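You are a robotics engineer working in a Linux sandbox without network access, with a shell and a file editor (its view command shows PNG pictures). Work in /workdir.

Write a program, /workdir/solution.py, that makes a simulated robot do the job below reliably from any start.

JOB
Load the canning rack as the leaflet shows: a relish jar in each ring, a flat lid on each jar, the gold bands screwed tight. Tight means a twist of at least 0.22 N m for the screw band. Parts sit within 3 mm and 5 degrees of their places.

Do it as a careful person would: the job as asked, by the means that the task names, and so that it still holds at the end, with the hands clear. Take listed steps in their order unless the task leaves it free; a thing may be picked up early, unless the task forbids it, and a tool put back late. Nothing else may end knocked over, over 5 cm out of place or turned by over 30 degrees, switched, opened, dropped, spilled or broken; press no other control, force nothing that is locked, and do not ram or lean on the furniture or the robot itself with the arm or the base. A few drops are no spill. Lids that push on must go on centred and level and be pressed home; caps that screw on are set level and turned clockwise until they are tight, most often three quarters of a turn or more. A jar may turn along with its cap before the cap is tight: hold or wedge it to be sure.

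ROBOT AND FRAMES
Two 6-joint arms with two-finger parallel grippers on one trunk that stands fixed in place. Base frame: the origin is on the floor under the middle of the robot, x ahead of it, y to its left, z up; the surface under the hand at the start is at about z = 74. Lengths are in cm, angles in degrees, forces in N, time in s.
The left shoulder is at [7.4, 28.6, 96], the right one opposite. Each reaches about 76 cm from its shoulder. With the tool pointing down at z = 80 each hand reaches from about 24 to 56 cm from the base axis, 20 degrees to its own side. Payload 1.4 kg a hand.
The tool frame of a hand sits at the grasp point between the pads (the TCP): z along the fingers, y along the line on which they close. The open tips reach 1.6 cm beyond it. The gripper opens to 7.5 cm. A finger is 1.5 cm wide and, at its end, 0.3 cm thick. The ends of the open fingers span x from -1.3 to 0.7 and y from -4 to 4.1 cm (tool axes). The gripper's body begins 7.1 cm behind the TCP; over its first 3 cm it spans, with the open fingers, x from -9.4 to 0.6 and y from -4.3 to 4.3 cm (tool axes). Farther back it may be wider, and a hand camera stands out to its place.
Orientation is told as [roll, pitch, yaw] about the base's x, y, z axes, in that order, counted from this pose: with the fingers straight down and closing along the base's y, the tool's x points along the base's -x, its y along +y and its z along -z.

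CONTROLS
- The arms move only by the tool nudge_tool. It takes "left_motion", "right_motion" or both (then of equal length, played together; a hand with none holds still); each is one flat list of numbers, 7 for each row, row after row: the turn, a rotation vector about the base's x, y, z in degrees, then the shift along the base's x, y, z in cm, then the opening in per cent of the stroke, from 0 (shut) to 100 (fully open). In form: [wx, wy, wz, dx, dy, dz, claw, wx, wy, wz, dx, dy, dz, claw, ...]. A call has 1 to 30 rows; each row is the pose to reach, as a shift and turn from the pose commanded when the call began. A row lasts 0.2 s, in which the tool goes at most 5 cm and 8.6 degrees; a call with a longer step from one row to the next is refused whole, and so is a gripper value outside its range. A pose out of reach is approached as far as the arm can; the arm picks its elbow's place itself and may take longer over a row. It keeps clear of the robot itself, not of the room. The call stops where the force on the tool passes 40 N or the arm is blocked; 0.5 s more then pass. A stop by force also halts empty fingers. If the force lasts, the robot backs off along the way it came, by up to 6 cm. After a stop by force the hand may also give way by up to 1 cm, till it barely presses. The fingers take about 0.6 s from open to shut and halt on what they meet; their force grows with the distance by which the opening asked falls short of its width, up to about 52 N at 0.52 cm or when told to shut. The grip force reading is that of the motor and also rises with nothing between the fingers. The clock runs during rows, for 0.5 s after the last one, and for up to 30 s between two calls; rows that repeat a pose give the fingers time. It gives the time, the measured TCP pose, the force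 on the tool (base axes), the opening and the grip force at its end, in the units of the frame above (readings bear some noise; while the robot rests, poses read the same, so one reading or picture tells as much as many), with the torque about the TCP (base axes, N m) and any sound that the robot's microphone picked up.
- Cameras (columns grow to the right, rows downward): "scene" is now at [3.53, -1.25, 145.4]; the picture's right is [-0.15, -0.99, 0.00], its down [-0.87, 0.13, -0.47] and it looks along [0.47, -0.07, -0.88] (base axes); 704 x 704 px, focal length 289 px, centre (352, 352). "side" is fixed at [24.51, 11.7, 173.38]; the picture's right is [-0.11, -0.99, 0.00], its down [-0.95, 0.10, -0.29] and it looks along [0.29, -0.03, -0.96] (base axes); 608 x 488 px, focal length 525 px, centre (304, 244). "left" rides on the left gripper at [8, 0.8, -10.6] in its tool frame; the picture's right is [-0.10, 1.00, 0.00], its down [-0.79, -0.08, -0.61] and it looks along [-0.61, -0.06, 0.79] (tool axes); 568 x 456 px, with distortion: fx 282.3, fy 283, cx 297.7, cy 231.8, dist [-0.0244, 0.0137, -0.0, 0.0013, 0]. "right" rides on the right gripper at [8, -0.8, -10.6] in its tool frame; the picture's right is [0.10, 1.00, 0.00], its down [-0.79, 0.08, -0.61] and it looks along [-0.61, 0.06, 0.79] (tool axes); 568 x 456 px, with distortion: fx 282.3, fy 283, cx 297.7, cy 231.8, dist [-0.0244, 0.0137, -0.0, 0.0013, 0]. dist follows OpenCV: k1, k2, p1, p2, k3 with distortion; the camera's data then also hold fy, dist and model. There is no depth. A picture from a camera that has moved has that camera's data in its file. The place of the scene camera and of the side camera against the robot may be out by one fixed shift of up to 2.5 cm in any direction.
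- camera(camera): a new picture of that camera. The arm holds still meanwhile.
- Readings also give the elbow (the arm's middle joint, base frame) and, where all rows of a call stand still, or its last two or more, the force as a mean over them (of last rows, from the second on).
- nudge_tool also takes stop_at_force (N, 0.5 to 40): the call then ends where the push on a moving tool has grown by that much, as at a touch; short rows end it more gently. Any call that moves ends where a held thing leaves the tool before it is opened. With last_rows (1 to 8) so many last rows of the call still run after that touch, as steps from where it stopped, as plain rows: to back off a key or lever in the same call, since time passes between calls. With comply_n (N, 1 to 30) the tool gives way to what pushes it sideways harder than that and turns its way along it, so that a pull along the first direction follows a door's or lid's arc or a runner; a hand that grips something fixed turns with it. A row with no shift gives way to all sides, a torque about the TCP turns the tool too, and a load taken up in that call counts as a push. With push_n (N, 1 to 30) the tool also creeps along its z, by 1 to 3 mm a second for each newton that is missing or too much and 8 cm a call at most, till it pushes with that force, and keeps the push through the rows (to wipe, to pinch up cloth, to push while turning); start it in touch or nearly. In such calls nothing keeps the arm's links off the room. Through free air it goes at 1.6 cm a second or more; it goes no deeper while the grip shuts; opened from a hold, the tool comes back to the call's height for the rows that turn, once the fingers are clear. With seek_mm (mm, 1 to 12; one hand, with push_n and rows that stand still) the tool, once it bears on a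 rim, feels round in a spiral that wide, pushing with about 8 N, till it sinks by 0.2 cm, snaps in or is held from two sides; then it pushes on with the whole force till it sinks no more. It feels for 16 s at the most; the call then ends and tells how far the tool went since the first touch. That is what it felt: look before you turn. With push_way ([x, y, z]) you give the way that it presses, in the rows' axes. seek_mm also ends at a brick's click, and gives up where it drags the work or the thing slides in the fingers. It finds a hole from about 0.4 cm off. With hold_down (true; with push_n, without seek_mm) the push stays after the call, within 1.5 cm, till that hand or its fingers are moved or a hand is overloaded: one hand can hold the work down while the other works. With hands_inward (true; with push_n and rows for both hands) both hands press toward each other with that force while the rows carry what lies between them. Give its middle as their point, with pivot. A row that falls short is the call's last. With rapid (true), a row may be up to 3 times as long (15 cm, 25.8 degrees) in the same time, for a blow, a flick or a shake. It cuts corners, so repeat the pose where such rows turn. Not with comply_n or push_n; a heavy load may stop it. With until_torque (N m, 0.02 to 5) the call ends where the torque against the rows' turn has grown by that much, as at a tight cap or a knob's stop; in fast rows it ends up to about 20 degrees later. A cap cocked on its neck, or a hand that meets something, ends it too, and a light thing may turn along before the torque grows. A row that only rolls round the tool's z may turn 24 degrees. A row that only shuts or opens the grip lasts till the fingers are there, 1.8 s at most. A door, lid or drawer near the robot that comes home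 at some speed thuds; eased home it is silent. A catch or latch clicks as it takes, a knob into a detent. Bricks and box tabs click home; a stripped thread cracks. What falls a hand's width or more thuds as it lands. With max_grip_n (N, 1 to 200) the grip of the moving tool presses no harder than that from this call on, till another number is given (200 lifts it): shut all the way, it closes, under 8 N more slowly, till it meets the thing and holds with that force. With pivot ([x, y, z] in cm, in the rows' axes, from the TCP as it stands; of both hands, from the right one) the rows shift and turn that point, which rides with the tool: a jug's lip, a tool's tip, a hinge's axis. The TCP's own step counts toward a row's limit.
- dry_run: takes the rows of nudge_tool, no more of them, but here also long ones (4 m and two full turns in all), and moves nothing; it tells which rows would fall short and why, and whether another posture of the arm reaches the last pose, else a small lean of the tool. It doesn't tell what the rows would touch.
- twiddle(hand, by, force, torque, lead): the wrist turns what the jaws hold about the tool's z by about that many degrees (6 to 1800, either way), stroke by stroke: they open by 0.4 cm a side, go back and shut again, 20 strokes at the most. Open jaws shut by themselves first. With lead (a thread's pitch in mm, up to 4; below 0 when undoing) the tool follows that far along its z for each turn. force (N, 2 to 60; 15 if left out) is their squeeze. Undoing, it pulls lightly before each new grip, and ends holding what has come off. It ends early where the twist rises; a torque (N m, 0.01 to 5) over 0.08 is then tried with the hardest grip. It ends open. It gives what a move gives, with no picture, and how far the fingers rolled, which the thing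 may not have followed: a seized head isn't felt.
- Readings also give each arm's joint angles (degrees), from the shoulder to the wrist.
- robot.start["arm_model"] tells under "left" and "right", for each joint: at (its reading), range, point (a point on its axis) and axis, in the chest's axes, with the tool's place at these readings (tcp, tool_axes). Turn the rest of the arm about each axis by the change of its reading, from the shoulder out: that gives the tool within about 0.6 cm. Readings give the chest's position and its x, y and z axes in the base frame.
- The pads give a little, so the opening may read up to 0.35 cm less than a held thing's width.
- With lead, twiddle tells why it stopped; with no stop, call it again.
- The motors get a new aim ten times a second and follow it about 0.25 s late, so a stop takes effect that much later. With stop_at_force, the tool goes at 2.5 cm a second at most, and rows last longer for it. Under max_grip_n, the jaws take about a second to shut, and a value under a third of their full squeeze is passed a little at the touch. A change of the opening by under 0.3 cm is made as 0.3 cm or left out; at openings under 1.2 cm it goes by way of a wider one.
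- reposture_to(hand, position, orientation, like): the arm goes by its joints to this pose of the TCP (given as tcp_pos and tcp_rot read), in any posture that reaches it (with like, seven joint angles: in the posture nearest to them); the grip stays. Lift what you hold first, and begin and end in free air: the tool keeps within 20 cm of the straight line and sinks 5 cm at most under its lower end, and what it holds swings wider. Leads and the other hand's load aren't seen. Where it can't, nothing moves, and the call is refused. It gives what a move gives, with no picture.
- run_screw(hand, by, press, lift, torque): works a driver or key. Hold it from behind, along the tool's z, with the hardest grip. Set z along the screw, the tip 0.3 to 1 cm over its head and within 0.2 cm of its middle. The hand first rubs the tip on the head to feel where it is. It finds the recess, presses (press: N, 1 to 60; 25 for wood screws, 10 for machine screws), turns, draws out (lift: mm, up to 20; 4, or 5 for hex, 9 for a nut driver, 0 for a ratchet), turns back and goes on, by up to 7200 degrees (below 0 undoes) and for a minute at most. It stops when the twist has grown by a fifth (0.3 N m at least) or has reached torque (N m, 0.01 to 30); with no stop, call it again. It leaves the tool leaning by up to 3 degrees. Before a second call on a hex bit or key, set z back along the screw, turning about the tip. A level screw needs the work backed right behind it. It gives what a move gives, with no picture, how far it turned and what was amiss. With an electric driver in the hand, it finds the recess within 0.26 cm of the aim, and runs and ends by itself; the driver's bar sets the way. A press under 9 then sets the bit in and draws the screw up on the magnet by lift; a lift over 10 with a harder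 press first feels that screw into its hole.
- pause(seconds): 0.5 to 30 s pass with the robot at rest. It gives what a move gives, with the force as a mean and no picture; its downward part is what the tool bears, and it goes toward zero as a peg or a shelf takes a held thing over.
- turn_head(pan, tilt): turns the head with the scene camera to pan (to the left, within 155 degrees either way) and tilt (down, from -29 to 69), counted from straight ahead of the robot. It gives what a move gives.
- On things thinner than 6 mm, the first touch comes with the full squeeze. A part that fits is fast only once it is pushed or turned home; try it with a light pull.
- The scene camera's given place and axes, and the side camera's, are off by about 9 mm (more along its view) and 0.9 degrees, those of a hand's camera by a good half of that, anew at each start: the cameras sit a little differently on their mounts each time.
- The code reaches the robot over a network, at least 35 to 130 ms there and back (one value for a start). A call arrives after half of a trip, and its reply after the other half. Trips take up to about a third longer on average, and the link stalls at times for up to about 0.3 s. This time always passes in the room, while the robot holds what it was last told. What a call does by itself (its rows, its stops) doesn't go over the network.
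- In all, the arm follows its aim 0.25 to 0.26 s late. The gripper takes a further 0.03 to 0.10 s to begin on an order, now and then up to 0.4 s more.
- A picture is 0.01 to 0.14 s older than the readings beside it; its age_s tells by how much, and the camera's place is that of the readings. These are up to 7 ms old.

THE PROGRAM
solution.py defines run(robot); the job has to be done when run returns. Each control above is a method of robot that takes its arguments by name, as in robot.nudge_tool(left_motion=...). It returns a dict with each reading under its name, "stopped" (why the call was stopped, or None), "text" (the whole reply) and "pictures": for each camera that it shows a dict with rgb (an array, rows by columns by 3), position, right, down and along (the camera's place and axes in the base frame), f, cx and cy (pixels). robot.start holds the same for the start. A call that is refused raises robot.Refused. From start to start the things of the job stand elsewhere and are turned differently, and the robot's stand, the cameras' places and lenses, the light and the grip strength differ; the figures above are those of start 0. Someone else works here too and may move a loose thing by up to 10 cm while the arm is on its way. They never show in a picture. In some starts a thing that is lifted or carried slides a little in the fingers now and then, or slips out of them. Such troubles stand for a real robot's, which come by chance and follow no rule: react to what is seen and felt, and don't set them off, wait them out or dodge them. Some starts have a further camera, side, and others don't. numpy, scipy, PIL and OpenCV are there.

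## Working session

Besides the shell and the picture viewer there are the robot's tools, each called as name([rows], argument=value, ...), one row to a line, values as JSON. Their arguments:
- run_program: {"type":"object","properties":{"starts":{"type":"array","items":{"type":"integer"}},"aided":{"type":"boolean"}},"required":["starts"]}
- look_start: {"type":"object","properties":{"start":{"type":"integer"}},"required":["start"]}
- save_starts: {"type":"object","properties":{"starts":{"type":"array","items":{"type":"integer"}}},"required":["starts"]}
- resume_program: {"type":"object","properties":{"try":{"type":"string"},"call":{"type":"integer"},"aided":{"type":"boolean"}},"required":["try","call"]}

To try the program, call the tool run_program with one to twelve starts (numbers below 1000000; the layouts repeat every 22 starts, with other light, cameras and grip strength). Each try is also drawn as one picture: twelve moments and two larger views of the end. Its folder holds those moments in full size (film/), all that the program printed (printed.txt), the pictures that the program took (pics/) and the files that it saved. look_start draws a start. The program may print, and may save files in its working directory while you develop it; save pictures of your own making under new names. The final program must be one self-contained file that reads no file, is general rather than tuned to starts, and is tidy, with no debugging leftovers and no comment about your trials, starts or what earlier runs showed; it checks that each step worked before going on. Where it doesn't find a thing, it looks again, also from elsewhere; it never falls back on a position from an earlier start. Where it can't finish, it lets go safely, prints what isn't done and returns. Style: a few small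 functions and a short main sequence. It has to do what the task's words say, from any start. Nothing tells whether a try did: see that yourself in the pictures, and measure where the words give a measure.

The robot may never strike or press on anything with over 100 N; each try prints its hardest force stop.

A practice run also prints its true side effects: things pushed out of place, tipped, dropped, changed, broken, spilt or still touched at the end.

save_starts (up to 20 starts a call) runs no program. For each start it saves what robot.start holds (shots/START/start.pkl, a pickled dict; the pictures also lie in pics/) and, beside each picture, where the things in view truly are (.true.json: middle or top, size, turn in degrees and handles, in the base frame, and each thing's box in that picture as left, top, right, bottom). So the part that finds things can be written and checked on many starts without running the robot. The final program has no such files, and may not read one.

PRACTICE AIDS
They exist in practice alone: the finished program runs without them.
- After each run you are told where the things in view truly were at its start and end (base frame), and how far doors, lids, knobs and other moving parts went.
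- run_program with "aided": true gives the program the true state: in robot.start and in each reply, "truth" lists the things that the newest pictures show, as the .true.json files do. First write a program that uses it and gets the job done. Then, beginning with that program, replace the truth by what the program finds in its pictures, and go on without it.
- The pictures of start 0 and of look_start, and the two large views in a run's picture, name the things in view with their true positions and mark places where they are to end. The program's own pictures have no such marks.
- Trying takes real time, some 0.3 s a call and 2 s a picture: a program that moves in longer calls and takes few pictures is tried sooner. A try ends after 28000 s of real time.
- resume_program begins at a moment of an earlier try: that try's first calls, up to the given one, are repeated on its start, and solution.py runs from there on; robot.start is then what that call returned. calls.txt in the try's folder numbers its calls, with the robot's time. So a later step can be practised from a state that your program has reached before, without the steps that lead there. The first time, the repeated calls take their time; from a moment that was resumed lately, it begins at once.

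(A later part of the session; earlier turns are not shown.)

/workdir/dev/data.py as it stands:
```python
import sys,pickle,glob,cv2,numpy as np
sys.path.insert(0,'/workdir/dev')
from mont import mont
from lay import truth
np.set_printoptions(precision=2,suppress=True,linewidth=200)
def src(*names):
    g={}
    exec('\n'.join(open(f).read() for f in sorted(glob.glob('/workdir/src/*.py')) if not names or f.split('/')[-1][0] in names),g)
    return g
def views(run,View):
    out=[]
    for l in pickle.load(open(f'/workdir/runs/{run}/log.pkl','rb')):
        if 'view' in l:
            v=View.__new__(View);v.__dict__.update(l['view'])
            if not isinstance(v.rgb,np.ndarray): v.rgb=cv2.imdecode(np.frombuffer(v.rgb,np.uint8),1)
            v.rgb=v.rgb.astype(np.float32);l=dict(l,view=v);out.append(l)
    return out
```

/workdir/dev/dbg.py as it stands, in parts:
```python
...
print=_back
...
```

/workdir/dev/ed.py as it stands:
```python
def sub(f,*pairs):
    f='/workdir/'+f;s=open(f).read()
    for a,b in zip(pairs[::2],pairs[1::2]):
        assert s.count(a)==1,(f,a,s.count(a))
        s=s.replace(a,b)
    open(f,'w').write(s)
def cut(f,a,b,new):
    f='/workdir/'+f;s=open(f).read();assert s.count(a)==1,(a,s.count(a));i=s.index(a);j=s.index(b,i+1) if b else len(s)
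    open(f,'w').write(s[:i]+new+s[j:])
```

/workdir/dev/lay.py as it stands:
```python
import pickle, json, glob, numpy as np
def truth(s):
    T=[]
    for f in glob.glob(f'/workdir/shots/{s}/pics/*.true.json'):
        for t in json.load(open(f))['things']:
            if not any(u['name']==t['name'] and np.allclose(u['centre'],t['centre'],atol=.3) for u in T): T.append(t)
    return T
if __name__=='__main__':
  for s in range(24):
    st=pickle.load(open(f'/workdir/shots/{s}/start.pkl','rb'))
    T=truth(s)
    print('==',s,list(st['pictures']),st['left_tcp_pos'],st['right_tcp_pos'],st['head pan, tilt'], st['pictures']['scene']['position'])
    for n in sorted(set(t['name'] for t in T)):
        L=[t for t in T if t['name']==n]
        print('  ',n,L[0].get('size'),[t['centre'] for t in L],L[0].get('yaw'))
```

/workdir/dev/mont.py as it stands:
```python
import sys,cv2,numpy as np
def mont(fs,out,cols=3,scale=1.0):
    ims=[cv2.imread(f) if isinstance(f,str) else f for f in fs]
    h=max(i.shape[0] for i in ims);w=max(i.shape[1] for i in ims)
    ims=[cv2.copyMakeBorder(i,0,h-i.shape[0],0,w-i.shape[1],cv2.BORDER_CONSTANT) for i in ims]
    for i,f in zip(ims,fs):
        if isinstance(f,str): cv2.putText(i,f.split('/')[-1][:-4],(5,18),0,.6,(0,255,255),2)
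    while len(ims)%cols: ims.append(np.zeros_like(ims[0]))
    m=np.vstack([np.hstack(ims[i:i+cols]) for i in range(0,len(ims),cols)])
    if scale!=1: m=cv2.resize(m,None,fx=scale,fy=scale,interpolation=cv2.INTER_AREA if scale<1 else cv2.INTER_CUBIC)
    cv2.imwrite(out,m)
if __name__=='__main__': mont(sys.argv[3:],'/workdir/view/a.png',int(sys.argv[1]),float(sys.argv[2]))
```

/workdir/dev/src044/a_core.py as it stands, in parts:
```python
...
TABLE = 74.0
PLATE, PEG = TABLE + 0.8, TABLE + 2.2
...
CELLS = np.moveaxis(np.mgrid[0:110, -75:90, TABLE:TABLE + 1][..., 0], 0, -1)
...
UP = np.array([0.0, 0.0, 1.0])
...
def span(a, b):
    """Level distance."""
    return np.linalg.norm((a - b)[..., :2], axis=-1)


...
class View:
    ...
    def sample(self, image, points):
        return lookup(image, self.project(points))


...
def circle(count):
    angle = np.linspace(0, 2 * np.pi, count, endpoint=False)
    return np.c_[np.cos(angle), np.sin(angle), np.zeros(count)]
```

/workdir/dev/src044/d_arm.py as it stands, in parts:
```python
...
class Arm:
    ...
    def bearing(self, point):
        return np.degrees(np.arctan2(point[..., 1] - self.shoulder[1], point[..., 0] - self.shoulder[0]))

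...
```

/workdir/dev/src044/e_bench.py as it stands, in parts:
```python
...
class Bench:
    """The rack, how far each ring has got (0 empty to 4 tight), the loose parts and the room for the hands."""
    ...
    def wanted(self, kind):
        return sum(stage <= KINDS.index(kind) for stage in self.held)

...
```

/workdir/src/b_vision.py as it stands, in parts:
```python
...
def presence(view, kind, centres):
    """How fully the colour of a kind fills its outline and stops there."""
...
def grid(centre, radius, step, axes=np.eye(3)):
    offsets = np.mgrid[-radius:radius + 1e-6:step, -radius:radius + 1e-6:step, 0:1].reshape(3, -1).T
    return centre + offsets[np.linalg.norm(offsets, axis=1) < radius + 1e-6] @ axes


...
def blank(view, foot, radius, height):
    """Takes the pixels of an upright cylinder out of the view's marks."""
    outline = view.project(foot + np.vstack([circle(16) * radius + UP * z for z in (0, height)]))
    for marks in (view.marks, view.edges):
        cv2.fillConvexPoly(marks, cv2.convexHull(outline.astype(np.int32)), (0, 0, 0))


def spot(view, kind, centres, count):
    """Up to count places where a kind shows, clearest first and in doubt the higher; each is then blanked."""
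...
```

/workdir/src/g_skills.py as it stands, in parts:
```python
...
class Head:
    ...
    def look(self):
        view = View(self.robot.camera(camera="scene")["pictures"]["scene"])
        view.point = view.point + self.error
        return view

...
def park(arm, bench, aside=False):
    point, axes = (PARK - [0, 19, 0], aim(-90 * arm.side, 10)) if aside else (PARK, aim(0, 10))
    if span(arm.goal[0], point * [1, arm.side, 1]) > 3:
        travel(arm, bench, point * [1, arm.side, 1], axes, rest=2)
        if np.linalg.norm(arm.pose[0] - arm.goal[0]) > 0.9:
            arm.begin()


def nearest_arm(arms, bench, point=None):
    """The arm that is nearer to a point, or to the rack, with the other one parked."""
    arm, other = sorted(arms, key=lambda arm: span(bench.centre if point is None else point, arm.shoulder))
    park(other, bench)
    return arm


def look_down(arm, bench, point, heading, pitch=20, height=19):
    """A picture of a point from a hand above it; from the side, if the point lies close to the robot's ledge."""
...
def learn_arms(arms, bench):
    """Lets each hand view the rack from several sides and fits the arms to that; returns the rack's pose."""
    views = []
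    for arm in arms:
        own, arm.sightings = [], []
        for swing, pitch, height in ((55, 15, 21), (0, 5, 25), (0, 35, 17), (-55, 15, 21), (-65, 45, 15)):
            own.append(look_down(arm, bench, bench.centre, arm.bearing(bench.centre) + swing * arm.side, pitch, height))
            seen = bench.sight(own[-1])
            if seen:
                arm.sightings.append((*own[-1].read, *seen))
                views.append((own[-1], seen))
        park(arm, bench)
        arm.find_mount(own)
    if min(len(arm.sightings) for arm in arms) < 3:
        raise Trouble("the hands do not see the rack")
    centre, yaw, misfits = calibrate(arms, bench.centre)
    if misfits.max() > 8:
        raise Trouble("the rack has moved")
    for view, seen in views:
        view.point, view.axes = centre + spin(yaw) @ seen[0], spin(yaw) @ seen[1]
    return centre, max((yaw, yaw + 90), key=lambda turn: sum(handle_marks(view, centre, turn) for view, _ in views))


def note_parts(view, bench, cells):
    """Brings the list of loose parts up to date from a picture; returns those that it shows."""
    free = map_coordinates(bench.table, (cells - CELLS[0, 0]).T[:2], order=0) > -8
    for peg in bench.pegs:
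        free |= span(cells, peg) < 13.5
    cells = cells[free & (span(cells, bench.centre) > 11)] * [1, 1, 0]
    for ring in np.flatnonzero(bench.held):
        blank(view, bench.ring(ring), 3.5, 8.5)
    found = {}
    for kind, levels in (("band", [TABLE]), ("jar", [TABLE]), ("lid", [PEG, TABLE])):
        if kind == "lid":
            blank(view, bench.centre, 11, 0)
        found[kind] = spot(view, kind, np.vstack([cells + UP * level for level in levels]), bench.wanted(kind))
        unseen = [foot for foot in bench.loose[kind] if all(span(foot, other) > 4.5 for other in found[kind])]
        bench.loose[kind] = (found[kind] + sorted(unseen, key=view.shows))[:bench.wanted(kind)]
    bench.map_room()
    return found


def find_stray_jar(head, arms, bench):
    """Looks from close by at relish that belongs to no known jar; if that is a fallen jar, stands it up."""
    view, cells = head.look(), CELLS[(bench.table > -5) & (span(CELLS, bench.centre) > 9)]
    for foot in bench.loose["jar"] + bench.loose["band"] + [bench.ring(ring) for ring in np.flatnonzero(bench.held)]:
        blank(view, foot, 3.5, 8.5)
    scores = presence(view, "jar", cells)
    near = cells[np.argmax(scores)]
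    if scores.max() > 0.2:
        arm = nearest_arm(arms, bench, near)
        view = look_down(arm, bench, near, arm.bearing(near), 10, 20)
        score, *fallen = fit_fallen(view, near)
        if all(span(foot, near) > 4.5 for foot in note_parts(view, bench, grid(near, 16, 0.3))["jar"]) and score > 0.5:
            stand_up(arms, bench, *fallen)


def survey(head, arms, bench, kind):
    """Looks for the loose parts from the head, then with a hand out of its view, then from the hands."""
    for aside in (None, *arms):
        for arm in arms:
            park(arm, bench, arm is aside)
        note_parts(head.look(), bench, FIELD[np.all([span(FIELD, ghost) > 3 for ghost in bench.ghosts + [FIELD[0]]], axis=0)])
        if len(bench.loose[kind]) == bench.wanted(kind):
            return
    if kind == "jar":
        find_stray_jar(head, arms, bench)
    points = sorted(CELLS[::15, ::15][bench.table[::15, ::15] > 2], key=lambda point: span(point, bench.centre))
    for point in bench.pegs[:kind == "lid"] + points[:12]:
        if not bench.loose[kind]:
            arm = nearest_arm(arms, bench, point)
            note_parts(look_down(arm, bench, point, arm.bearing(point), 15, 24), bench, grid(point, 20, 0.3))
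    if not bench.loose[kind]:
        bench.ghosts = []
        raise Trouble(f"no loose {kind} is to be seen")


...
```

run_program(starts=[47,69], aided=true)

```text
start 47: the program ran to its end; ended at 184 s after 86 calls; force stops 0; side effects: none; picture: runs/045_start47/film.png
truly, at the start (base frame, cm): canning rack middle [32.4, 41.0, 76.6], turned -90.0 degrees; relish jar middle [29.5, 59.5, 77.9], turned 49.0 degrees; flat lid middle [19.7, 22.0, 76.4], turned -92.0 degrees; relish jar middle [50.5, 56.9, 77.9], turned 121.0 degrees; flat lid middle [19.4, 13.4, 76.4], turned -92.0 degrees; relish jar middle [21.5, 41.7, 77.8], turned -102.0 degrees; flat lid middle [28.1, 21.7, 76.4], turned -92.0 degrees; relish jar middle [53.2, 70.2, 77.9], turned -21.0 degrees; flat lid middle [27.8, 13.1, 76.4], turned -92.0 degrees; screw band middle [38.6, 21.1, 74.7], turned 173.0 degrees; screw band middle [39.1, 10.4, 74.7], turned 54.0 degrees; screw band middle [49.8, 36.0, 74.7], turned -140.0 degrees; screw band middle [49.5, 8.1, 74.7], turned -143.0 degrees; white pizza box lid flap middle [32.5, -1.9, 74.1], turned to 0.0 degrees (shut 90.0, open 0.0); peg board middle [23.7, 17.5, 75.1], turned -92.0 degrees; white pizza box left lid wing middle [22.4, -12.2, 74.1], turned to 0.0 degrees (shut 90.0, open 0.0)
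truly, at the end (base frame, cm): canning rack middle [32.4, 41.0, 76.6], turned -90.0 degrees; relish jar middle [29.5, 59.5, 77.9], turned 49.0 degrees; flat lid middle [19.7, 22.0, 76.4], turned -92.0 degrees; relish jar middle [50.5, 56.9, 77.9], turned 121.0 degrees; flat lid middle [19.4, 13.4, 76.4], turned -92.0 degrees; relish jar middle [50.7, 27.0, 77.9], turned -70.0 degrees; flat lid middle [28.1, 21.7, 76.4], turned -92.0 degrees; relish jar middle [53.2, 70.2, 77.9], turned -21.0 degrees; flat lid middle [27.8, 13.1, 76.4], turned -92.0 degrees; screw band middle [38.6, 21.1, 74.7], turned 173.0 degrees; screw band middle [39.1, 10.4, 74.7], turned 54.0 degrees; screw band middle [49.8, 36.0, 74.7], turned -140.0 degrees; screw band middle [49.5, 8.1, 74.7], turned -143.0 degrees; white pizza box left side middle [21.4, -35.2, 74.1], turned to 0.0 degrees (shut 90.0, open 0.0); white pizza box middle [32.5, -35.2, 74.1], turned 0.0 degrees; white pizza box left back ear middle [21.5, -23.6, 74.1], turned to 0.0 degrees (shut 90.0, open 0.0)
truly, parts that move: white pizza box lid flap turns from 90 (shut) to 0 (open) degrees: 0 at the start, 0 to 0 on the way, 0 at the end; white pizza box left lid wing turns from 90 (shut) to 0 (open) degrees: 0 at the start, 0 to 0 on the way, 0 at the end; white pizza box left side turns from 90 (shut) to 0 (open) degrees: 0 at the start, 0 to 0 on the way, 0 at the end; white pizza box left back ear turns from 90 (shut) to 0 (open) degrees: 0 at the start, 0 to 0 on the way, 0 at the end; white pizza box lid turns from 90 (shut) to 0 (open) degrees: 0 at the start, 0 to 0 on the way, 0 at the end

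start 69: the program ran to its end; ended at 140 s after 60 calls; force stops 0; side effects: none; picture: runs/045_start69/film.png
truly, at the start (base frame, cm): canning rack middle [32.4, 41.0, 76.6], turned -90.0 degrees; relish jar middle [29.4, 59.5, 77.9], turned 49.0 degrees; flat lid middle [19.7, 22.0, 76.4], turned -92.0 degrees; relish jar middle [50.5, 56.9, 77.9], turned 121.0 degrees; flat lid middle [19.4, 13.4, 76.4], turned -92.0 degrees; relish jar middle [21.5, 41.7, 77.8], turned -102.0 degrees; flat lid middle [28.1, 21.7, 76.4], turned -92.0 degrees; relish jar middle [53.1, 70.2, 77.9], turned -21.0 degrees; flat lid middle [27.8, 13.1, 76.4], turned -92.0 degrees; screw band middle [38.6, 21.1, 74.7], turned 173.0 degrees; screw band middle [39.1, 10.4, 74.7], turned 54.0 degrees; screw band middle [49.8, 36.0, 74.7], turned -140.0 degrees; screw band middle [49.5, 8.1, 74.7], turned -143.0 degrees; white pizza box lid flap middle [32.5, -1.9, 74.1], turned to 0.0 degrees (shut 90.0, open 0.0); peg board middle [23.7, 17.5, 75.1], turned -92.0 degrees; white pizza box left lid wing middle [22.4, -12.2, 74.1], turned to 0.0 degrees (shut 90.0, open 0.0)
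truly, at the end (base frame, cm): canning rack middle [32.4, 41.0, 76.6], turned -90.0 degrees; relish jar middle [29.4, 59.5, 77.9], turned 49.0 degrees; flat lid middle [19.7, 22.0, 76.4], turned -92.0 degrees; relish jar middle [50.5, 56.9, 77.9], turned 121.0 degrees; flat lid middle [19.4, 13.4, 76.4], turned -92.0 degrees; relish jar middle [50.6, 18.9, 77.9], turned -70.0 degrees; flat lid middle [28.1, 21.7, 76.4], turned -92.0 degrees; relish jar middle [53.1, 70.2, 77.9], turned -21.0 degrees; flat lid middle [27.8, 13.1, 76.4], turned -92.0 degrees; screw band middle [38.6, 21.1, 74.7], turned 173.0 degrees; screw band middle [39.1, 10.4, 74.7], turned 54.0 degrees; screw band middle [49.8, 36.0, 74.7], turned -140.0 degrees; screw band middle [49.5, 8.1, 74.7], turned -143.0 degrees; white pizza box left side middle [21.4, -35.2, 74.1], turned to 0.0 degrees (shut 90.0, open 0.0); white pizza box middle [32.5, -35.2, 74.1], turned 0.0 degrees; white pizza box left back ear middle [21.5, -23.6, 74.1], turned to 0.0 degrees (shut 90.0, open 0.0)
truly, parts that move: white pizza box lid flap turns from 90 (shut) to 0 (open) degrees: 0 at the start, 0 to 0 on the way, 0 at the end; white pizza box left lid wing turns from 90 (shut) to 0 (open) degrees: 0 at the start, 0 to 0 on the way, 0 at the end; white pizza box left side turns from 90 (shut) to 0 (open) degrees: 0 at the start, 0 to 0 on the way, 0 at the end; white pizza box left back ear turns from 90 (shut) to 0 (open) degrees: 0 at the start, 0 to 0 on the way, 0 at the end; white pizza box lid turns from 90 (shut) to 0 (open) degrees: 0 at the start, 0 to 0 on the way, 0 at the end
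```

```bash
cd /workdir; cut -c1-260 runs/045_start47/out.txt; echo; cut -c1-260 runs/045_start69/out.txt
```

```text
26 cal [32.07 41.07 74.8 ] 0 [ 0.78  0.68  0.26  1.35  1.17 13.68  3.14  1.82  1.22  1.7 ] [  7.82   0.83 -10.46] [  7.78  -0.42 -11.02]
26 TROUBLE the rack has moved @ ['prepare', 'learn_arms']
52 cal [32.   41.08 74.8 ] 1 [0.77 1.27 0.7  1.1  1.32 0.36 0.78 1.37 0.63] [  7.86   0.79 -10.41] [  7.76  -0.27 -11.04]
54 bench [32.   41.08 74.8 ] 91 head [-0.6   0.28  0.  ] (array([32.4, 41. , 74.8]), -90.0)
54 STEP [0, 0, 0, 0]
55  note#23  j(29,58)1.3 l(28,22)0.2 l(28,13)0.3 l(20,22)0.7 l(20,13)0.7 b(38,21)0.4 b(39,10)0.3 b(49,35)0.8 b(49,8)0.5 [1, 4, 4]
57  note#24  j(29,58)1.4 l(28,13)0.1 l(28,22)0.2 l(20,22)0.7 l(20,13)0.7 b(39,10)0.3 b(49,8)0.5 [1, 4, 4]
60  note#25  j(29,58)1.4 l(28,21)0.2 l(28,13)0.2 l(20,22)0.6 l(20,13)0.7 b(38,21)0.4 b(39,10)0.3 b(49,35)0.8 b(49,8)0.5 [1, 4, 4]
64 FALLEN [20. 40. 74.] (np.float64(0.7452441901859925), array([17.5 , 42.72, 76.77]), 345, 75)
64  note#27  [1, 4, 4]
64 STANDUP [([29.5, 59.5, 77.9], 0, 49.0), ([50.5, 56.9, 77.9], 0, 121.0), ([21.5, 41.7, 77.8], 74, -102.0), ([53.2, 70.2, 77.9], 0, -21.0)]
65  take_up l p-22 h345 c7.2
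68    shut w5.78 trim[0. 0. 0.]
71 [([29.5, 59.5, 77.9], 0, 49.0), ([50.5, 56.9, 77.9], 0, 121.0), ([25.4, 40.9, 85.7], 74, -102.0), ([53.2, 70.2, 77.9], 0, -21.0)]
71  SETDOWN [50. 27. 74.] 6.09950625761811
80 [([29.5, 59.5, 77.9], 0, 49.0), ([50.5, 56.9, 77.9], 0, 121.0), ([50.6, 26.8, 78.0], 2, -70.0), ([53.2, 70.2, 77.9], 0, -21.0)]
82  STOOD [([29.5, 59.5, 77.9], 0, 49.0), ([50.5, 56.9, 77.9], 0, 121.0), ([50.7, 27.0, 77.9], 0, -70.0), ([53.2, 70.2, 77.9], 0, -21.0)]
85 [([29.5, 59.5, 77.9], 0, 49.0), ([50.5, 56.9, 77.9], 0, 121.0), ([50.7, 27.0, 77.9], 0, -70.0), ([53.2, 70.2, 77.9], 0, -21.0)]
85 GAVEUP done
86 END 0 0  rack [32.4 41. ] -90
86 END 1 0  rack [32.4 41. ] -90
86 END 2 0  rack [32.4 41. ] -90
86 END 3 0  rack [32.4 41. ] -90
86 real 190

26 cal [32.08 41.02 74.8 ] 1 [1.06 0.35 0.79 2.04 0.91 0.75 1.19 1.05 0.98] [  8.28   0.75 -10.49] [  8.52  -1.24 -11.49]
28 bench [32.08 41.02 74.8 ] 91 head [0.38 1.57 0.  ] (array([32.4, 41. , 74.8]), -90.0)
28 STEP [0, 0, 0, 0]
29  note#12  l(28,22)0.4 l(28,13)0.4 l(21,22)1.0 l(20,14)0.9 b(39,11)0.2 b(39,21)0.2 b(50,36)0.5 b(50,8)0.1 [0, 4, 4]
31  note#13  l(28,13)0.4 l(28,22)0.2 l(21,22)1.0 l(20,14)0.9 b(39,11)0.1 b(50,8)0.1 [0, 4, 4]
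34  note#14  l(28,22)0.4 l(28,13)0.4 l(21,22)0.9 l(20,14)1.0 b(50,36)0.4 b(39,11)0.2 b(39,21)0.2 b(50,8)0.1 [0, 4, 4]
38 FALLEN [21. 42. 74.] (np.float64(0.7378817146009058), array([17.53, 42.7 , 76.73]), 345, 75)
38  note#16  [0, 4, 4]
38 STANDUP [([29.4, 59.5, 77.9], 0, 49.0), ([50.5, 56.9, 77.9], 0, 121.0), ([21.5, 41.7, 77.8], 74, -102.0), ([53.1, 70.2, 77.9], 0, -21.0)]
39  take_up l p-22 h345 c7.3
42    shut w5.77 trim[0. 0. 0.]
45 [([29.4, 59.5, 77.9], 0, 49.0), ([50.5, 56.9, 77.9], 0, 121.0), ([25.3, 40.8, 85.7], 73, -101.0), ([53.1, 70.2, 77.9], 0, -21.0)]
45  SETDOWN [50. 19. 74.] 5.963756532073521
54 [([29.4, 59.5, 77.9], 0, 49.0), ([50.5, 56.9, 77.9], 0, 121.0), ([50.5, 18.8, 78.0], 2, -70.0), ([53.1, 70.2, 77.9], 0, -21.0)]
56  STOOD [([29.4, 59.5, 77.9], 0, 49.0), ([50.5, 56.9, 77.9], 0, 121.0), ([50.6, 18.9, 77.9], 0, -70.0), ([53.1, 70.2, 77.9], 0, -21.0)]
59 [([29.4, 59.5, 77.9], 0, 49.0), ([50.5, 56.9, 77.9], 0, 121.0), ([50.6, 18.9, 77.9], 0, -70.0), ([53.1, 70.2, 77.9], 0, -21.0)]
59 GAVEUP done
60 END 0 0  rack [32.4 41. ] -90
60 END 1 0  rack [32.4 41. ] -90
60 END 2 0  rack [32.4 41. ] -90
60 END 3 0  rack [32.4 41. ] -90
60 real 123
```

```bash
cd /workdir/dev; python3 - <<'E'
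from data import *
globals().update(src())
ims=[]
for run,idx in(('045_start69',(12,13,16)),('045_start47',(23,24,27))):
    L=views(run,View)
    for i in idx:
        v=L[i]['view'];im=v.rgb[...,::-1].astype(np.uint8)
        if im.shape[0]==704:
            print(i,[(t['centre'],presence(v,'jar',grid(np.array(t['centre'])-UP*3.9,2,.4)).max().round(2)) for t in L[i]['truth'] if t['name']=='relish jar'])
            im=cv2.resize(im[230:480,0:312],None,fx=1.82,fy=1.82,interpolation=cv2.INTER_CUBIC)
        ims.append(im)
mont(ims,'/workdir/view/a.png',3)
E
```

```text
12 [([29.4, 59.5, 77.9], np.float32(0.7)), ([50.5, 56.9, 77.9], np.float32(0.05)), ([21.5, 41.7, 77.8], np.float32(0.38)), ([53.1, 70.2, 77.9], np.float32(0.05))]
13 [([29.4, 59.5, 77.9], np.float32(0.73)), ([50.5, 56.9, 77.9], np.float32(0.02)), ([21.5, 41.7, 77.8], np.float32(0.37)), ([53.1, 70.2, 77.9], np.float32(0.04))]
23 [([29.5, 59.5, 77.9], np.float32(0.71)), ([50.5, 56.9, 77.9], np.float32(0.1)), ([21.5, 41.7, 77.8], np.float32(0.32)), ([53.2, 70.2, 77.9], np.float32(0.07))]
24 [([29.5, 59.5, 77.9], np.float32(0.75)), ([50.5, 56.9, 77.9], np.float32(0.04)), ([21.5, 41.7, 77.8], np.float32(0.34)), ([53.2, 70.2, 77.9], np.float32(0.01))]
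```

View /workdir/view/a.png

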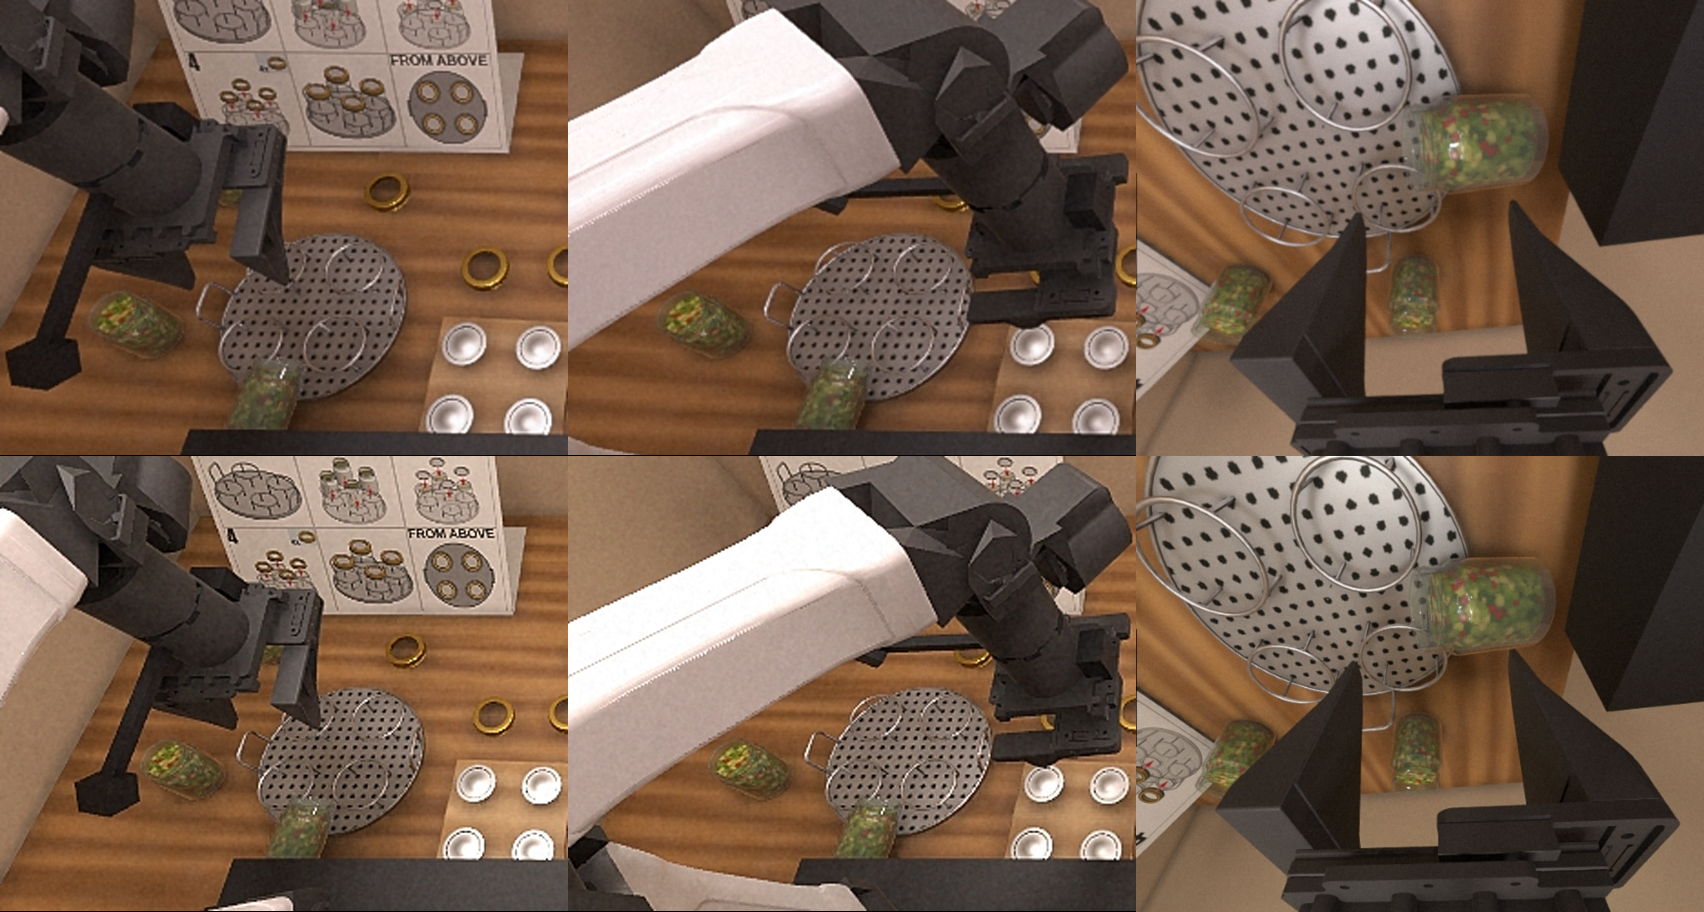

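```bash
cd /workdir/dev; python3 - <<'E'
from data import *
globals().update(src())
for run,idx in(('045_start69',(12,13,14)),('045_start47',(23,24,25))):
    L=views(run,View)
    for i in idx:
        print(run,i,[(f[1],f[4],round(f[5],2)) for f in L[i]['fits'] if f[0]=='jar'])
    s=pickle.load(open(f'/workdir/runs/{run}/states.pkl','rb'));s=pickle.loads(list(s.values())[0]);print([s[2]['table'][x,y+75] for x,y in((29,59),(50,57),(53,70))])
E
```

```text
045_start69 12 [(array([20.9 , 41.25, 74.  ]), array([20.82, 40.53, 74.  ]), np.float64(0.02))]
045_start69 13 [(array([20.9 , 41.25, 74.  ]), array([20.96, 40.79, 74.  ]), np.float64(0.04))]
045_start69 14 []
[np.float64(-9.055385138137417), np.float64(-7.0), np.float64(-20.0)]
045_start47 23 [(array([29.45, 58.8 , 74.  ]), array([29.33, 58.2 , 74.  ]), np.float64(0.38))]
045_start47 24 [(array([29.45, 58.8 , 74.  ]), array([29.25, 58.13, 74.  ]), np.float64(0.37))]
045_start47 25 [(array([29.45, 58.8 , 74.  ]), array([29.29, 58.14, 74.  ]), np.float64(0.35))]
[np.float64(17.0), np.float64(8.94427190999916), np.float64(1.0)]
```

```bash
cd /workdir/dev; cat > t81.py <<'E'
from data import *
globals().update(src())
ims=[]
for run in sys.argv[1:]:
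    L=views(run,View);l=[l for l in L if l['tag']=='scene']
    s=pickle.load(open(f'/workdir/runs/{run}/states.pkl','rb'));call=list(s)[0];s=pickle.loads(s[call])
    l=[x for x in l if x['call']<=call][-1];v=l['view'];v.point=v.point+s[0]
    b=Bench(v,s[2]['centre'])
    top=np.nan_to_num(v.sample(v.rgb,CELLS))[...,::-1].astype(np.uint8)
    k=3;im=cv2.resize(top,None,fx=k,fy=k,interpolation=cv2.INTER_CUBIC)
    for m,c in((b.wood,(0,255,0)),(b.paper,(255,0,0)),(b.table>-8,(0,255,255)),(b.room>0,(0,0,255))):
        cv2.drawContours(im,cv2.findContours(cv2.resize(m.astype(np.uint8),None,fx=k,fy=k,interpolation=0),cv2.RETR_LIST,1)[0],-1,c,1)
    for t in l['truth']:
        if t['name'] in('relish jar','flat lid','screw band'): cv2.circle(im,(int((t['centre'][1]+75.5)*k),int((t['centre'][0]+.5)*k)),4,(255,0,255),-1)
    im=np.ascontiguousarray(im[::-1,::-1]);cv2.putText(im,run,(3,14),0,.5,(0,255,255),1);ims.append(im)
mont(ims,'/workdir/view/a.png',4)
E
python3 t81.py 045_start69 045_start47 $(ls ../runs | grep "^043_") 042_start44 042_start50 042_start56 042_start58 042_start59 042_start63; sed -n '/^def read_table/,/return wood/p' ../src/b_vision.py
```

```text
def read_table(view, centre):
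    """Cells of the table that show wood, paper, and paper that stands up; the rack at centre tells what white is."""
    red, _, blue = np.log(cv2.GaussianBlur(view.rgb, (0, 0), 1) + 8).transpose(2, 0, 1)
    warmth = view.sample(red - blue, CELLS) - np.percentile(view.sample(red - blue, grid(centre, 9, 0.5)), 30)
    away = span(CELLS, centre)
    brown = warmth > 0.78 * np.nanpercentile(warmth[abs(away - 15) < 2], 70)
    white = (warmth < 0.23) & (view.sample(red, CELLS) > np.percentile(red, 90) - 0.8)
    white &= (away > 13) & (CELLS[..., 0] > LEDGE[0] + 4)
    wood, paper, standing = np.zeros((3, *away.shape), np.uint8)
    for mask in (brown, white):
        solid = cv2.morphologyEx(mask.astype(np.uint8), cv2.MORPH_OPEN, np.ones((3, 3)))
        for contour in cv2.findContours(solid, cv2.RETR_EXTERNAL, cv2.CHAIN_APPROX_NONE)[0]:
            if cv2.contourArea(contour) > 300:
                upright = mask is white and CELLS[contour[:, 0, 1], 0, 0].max() > 85
                cv2.fillPoly(standing if upright else paper if mask is white else wood, [contour], 1)
                if upright:
                    cv2.fillConvexPoly(standing, cv2.convexHull(contour), 1)
    return wood > 0, paper + standing > 0, standing > 0
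```

View /workdir/view/a.png

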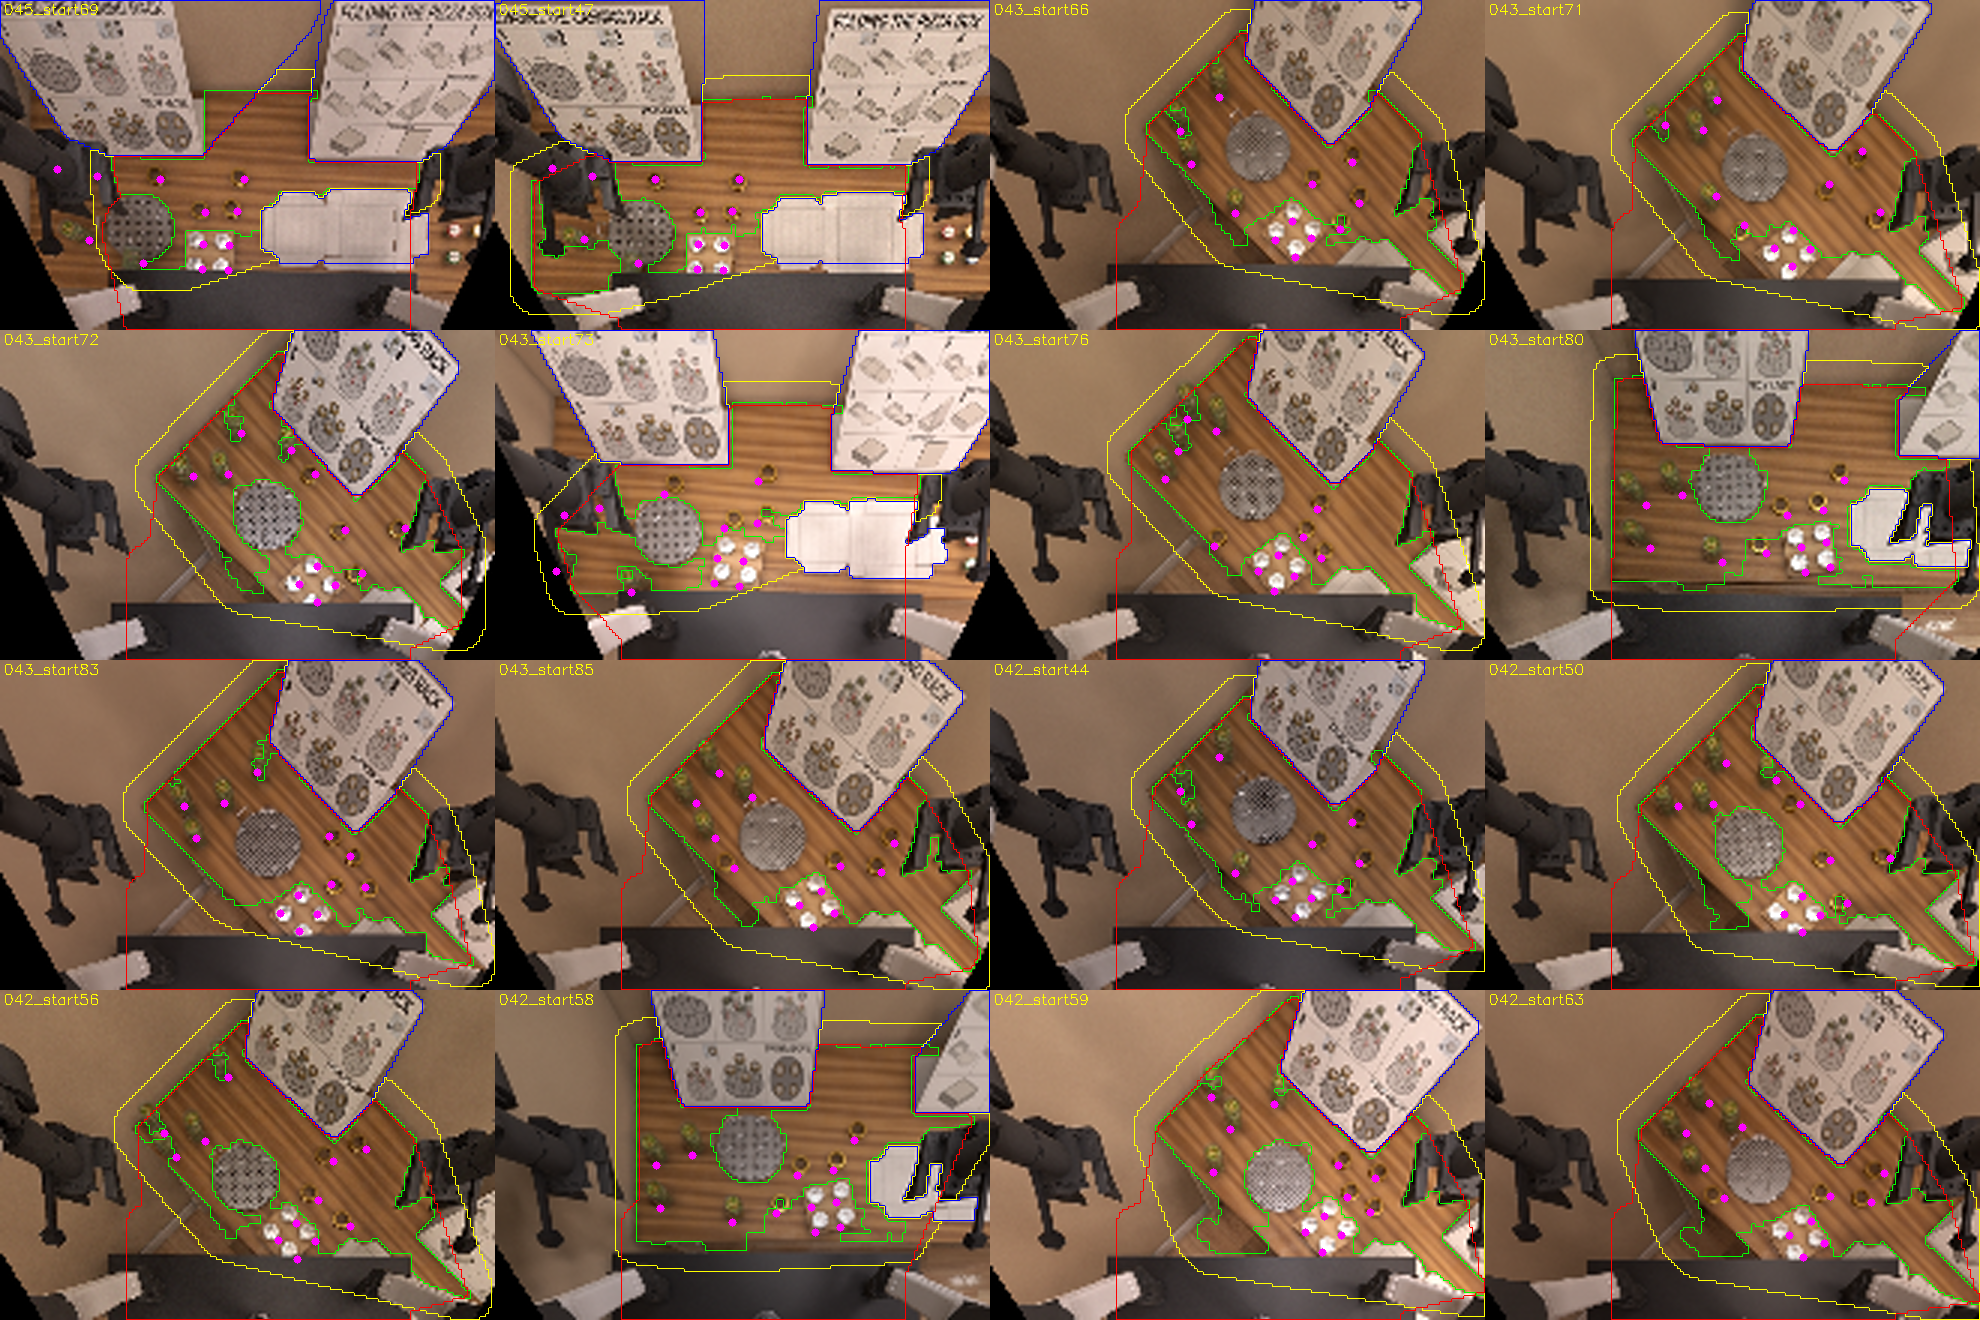

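```bash
cd /workdir/dev; python3 - <<'E'
from ed import *
sub('src/b_vision.py','''    for mask in (brown, white):
        solid''','''    for mask, least in ((brown, 100), (white, 300)):
        solid''','cv2.contourArea(contour) > 300','cv2.contourArea(contour) > least')
sub('src/g_skills.py','''    free = map_coordinates(bench.table, (cells - CELLS[0, 0]).T[:2], order=0) > -8
    for peg in bench.pegs:
        free |= span(cells, peg) < 13.5
    cells = cells[free & (span(cells, bench.centre) > 11)] * [1, 1, 0]
''','''    cells = cells[span(cells, bench.centre) > 11] * [1, 1, 0]
    inside = map_coordinates(bench.table, (cells - CELLS[0, 0]).T[:2], order=0, cval=-20)
    for peg in bench.pegs:
        inside[span(cells, peg) < 13.5] = 0
''','''    for kind, levels in (("band", [TABLE]), ("jar", [TABLE]), ("lid", [PEG, TABLE])):
        if kind == "lid":
            blank(view, bench.centre, 11, 0)
        found[kind] = spot(view, kind, np.vstack([cells + UP * level for level in levels]), bench.wanted(kind))
''','''    for kind, beyond, levels in (("band", 8, [TABLE]), ("jar", 16, [TABLE]), ("lid", 8, [PEG, TABLE])):
        if kind == "lid":
            blank(view, bench.centre, 11, 0)
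        feet = np.vstack([cells[inside > -beyond] + UP * level for level in levels])
        found[kind] = spot(view, kind, feet, bench.wanted(kind))
''')
cut('src/g_skills.py','''    if kind == "jar":
        find_stray_jar''','''    if not bench.loose[kind]:
        bench.ghosts = []''','''    points = sorted(CELLS[::15, ::15][bench.table[::15, ::15] > -3], key=lambda point: span(point, bench.centre))
    needed = bench.wanted(kind) if kind == "jar" else 1
    for point in bench.pegs[:kind == "lid"] + points[:14]:
        if len(bench.loose[kind]) < needed:
            arm = nearest_arm(arms, bench, point)
            note_parts(look_down(arm, bench, point, arm.bearing(point), 15, 24), bench, grid(point, 20, 0.3))
    if kind == "jar" and len(bench.loose[kind]) < needed:
        find_stray_jar(head, arms, bench)
''')
sub('src/g_skills.py','''    view, cells = head.look(), CELLS''','''    for arm in arms:
        park(arm, bench)
    view, cells = head.look(), CELLS''')
E
sed -n '/^def note_parts/,/^def refit(/p' ../src/g_skills.py; ls ../runs/*/states.pkl | wc -l; python3 t81.py 045_start69 045_start47 043_start73 $(ls ../runs/0{38,39,37,36}*/states.pkl | cut -d/ -f3 | head -13)
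```

```text
def note_parts(view, bench, cells):
    """Brings the list of loose parts up to date from a picture; returns those that it shows."""
    cells = cells[span(cells, bench.centre) > 11] * [1, 1, 0]
    inside = map_coordinates(bench.table, (cells - CELLS[0, 0]).T[:2], order=0, cval=-20)
    for peg in bench.pegs:
        inside[span(cells, peg) < 13.5] = 0
    for ring in np.flatnonzero(bench.held):
        blank(view, bench.ring(ring), 3.5, 8.5)
    found = {}
    for kind, beyond, levels in (("band", 8, [TABLE]), ("jar", 16, [TABLE]), ("lid", 8, [PEG, TABLE])):
        if kind == "lid":
            blank(view, bench.centre, 11, 0)
        feet = np.vstack([cells[inside > -beyond] + UP * level for level in levels])
        found[kind] = spot(view, kind, feet, bench.wanted(kind))
        unseen = [foot for foot in bench.loose[kind] if all(span(foot, other) > 4.5 for other in found[kind])]
        bench.loose[kind] = (found[kind] + sorted(unseen, key=view.shows))[:bench.wanted(kind)]
    bench.map_room()
    return found


def find_stray_jar(head, arms, bench):
    """Looks from close by at relish that belongs to no known jar; if that is a fallen jar, stands it up."""
    for arm in arms:
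        park(arm, bench)
    view, cells = head.look(), CELLS[(bench.table > -5) & (span(CELLS, bench.centre) > 9)]
    for foot in bench.loose["jar"] + bench.loose["band"] + [bench.ring(ring) for ring in np.flatnonzero(bench.held)]:
        blank(view, foot, 3.5, 8.5)
    scores = presence(view, "jar", cells)
    near = cells[np.argmax(scores)]
    if scores.max() > 0.2:
        arm = nearest_arm(arms, bench, near)
        view = look_down(arm, bench, near, arm.bearing(near), 10, 20)
        score, *fallen = fit_fallen(view, near)
        if all(span(foot, near) > 4.5 for foot in note_parts(view, bench, grid(near, 16, 0.3))["jar"]) and score > 0.5:
            stand_up(arms, bench, *fallen)


def survey(head, arms, bench, kind):
    """Looks for the loose parts from the head, then with a hand out of its view, then from the hands."""
    for aside in (None, *arms):
        for arm in arms:
            park(arm, bench, arm is aside)
        note_parts(head.look(), bench, FIELD[np.all([span(FIELD, ghost) > 3 for ghost in bench.ghosts + [FIELD[0]]], axis=0)])
        if len(bench.loose[kind]) == bench.wanted(kind):
            return
    points = sorted(CELLS[::15, ::15][bench.table[::15, ::15] > -3], key=lambda point: span(point, bench.centre))
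    needed = bench.wanted(kind) if kind == "jar" else 1
    for point in bench.pegs[:kind == "lid"] + points[:14]:
        if len(bench.loose[kind]) < needed:
            arm = nearest_arm(arms, bench, point)
            note_parts(look_down(arm, bench, point, arm.bearing(point), 15, 24), bench, grid(point, 20, 0.3))
    if kind == "jar" and len(bench.loose[kind]) < needed:
        find_stray_jar(head, arms, bench)
    if not bench.loose[kind]:
        bench.ghosts = []
        raise Trouble(f"no loose {kind} is to be seen")


def refit(view, kind, guess, radius, doubt=0.25):
78ls: cannot access '../runs/038*/states.pkl': No such file or directory
```

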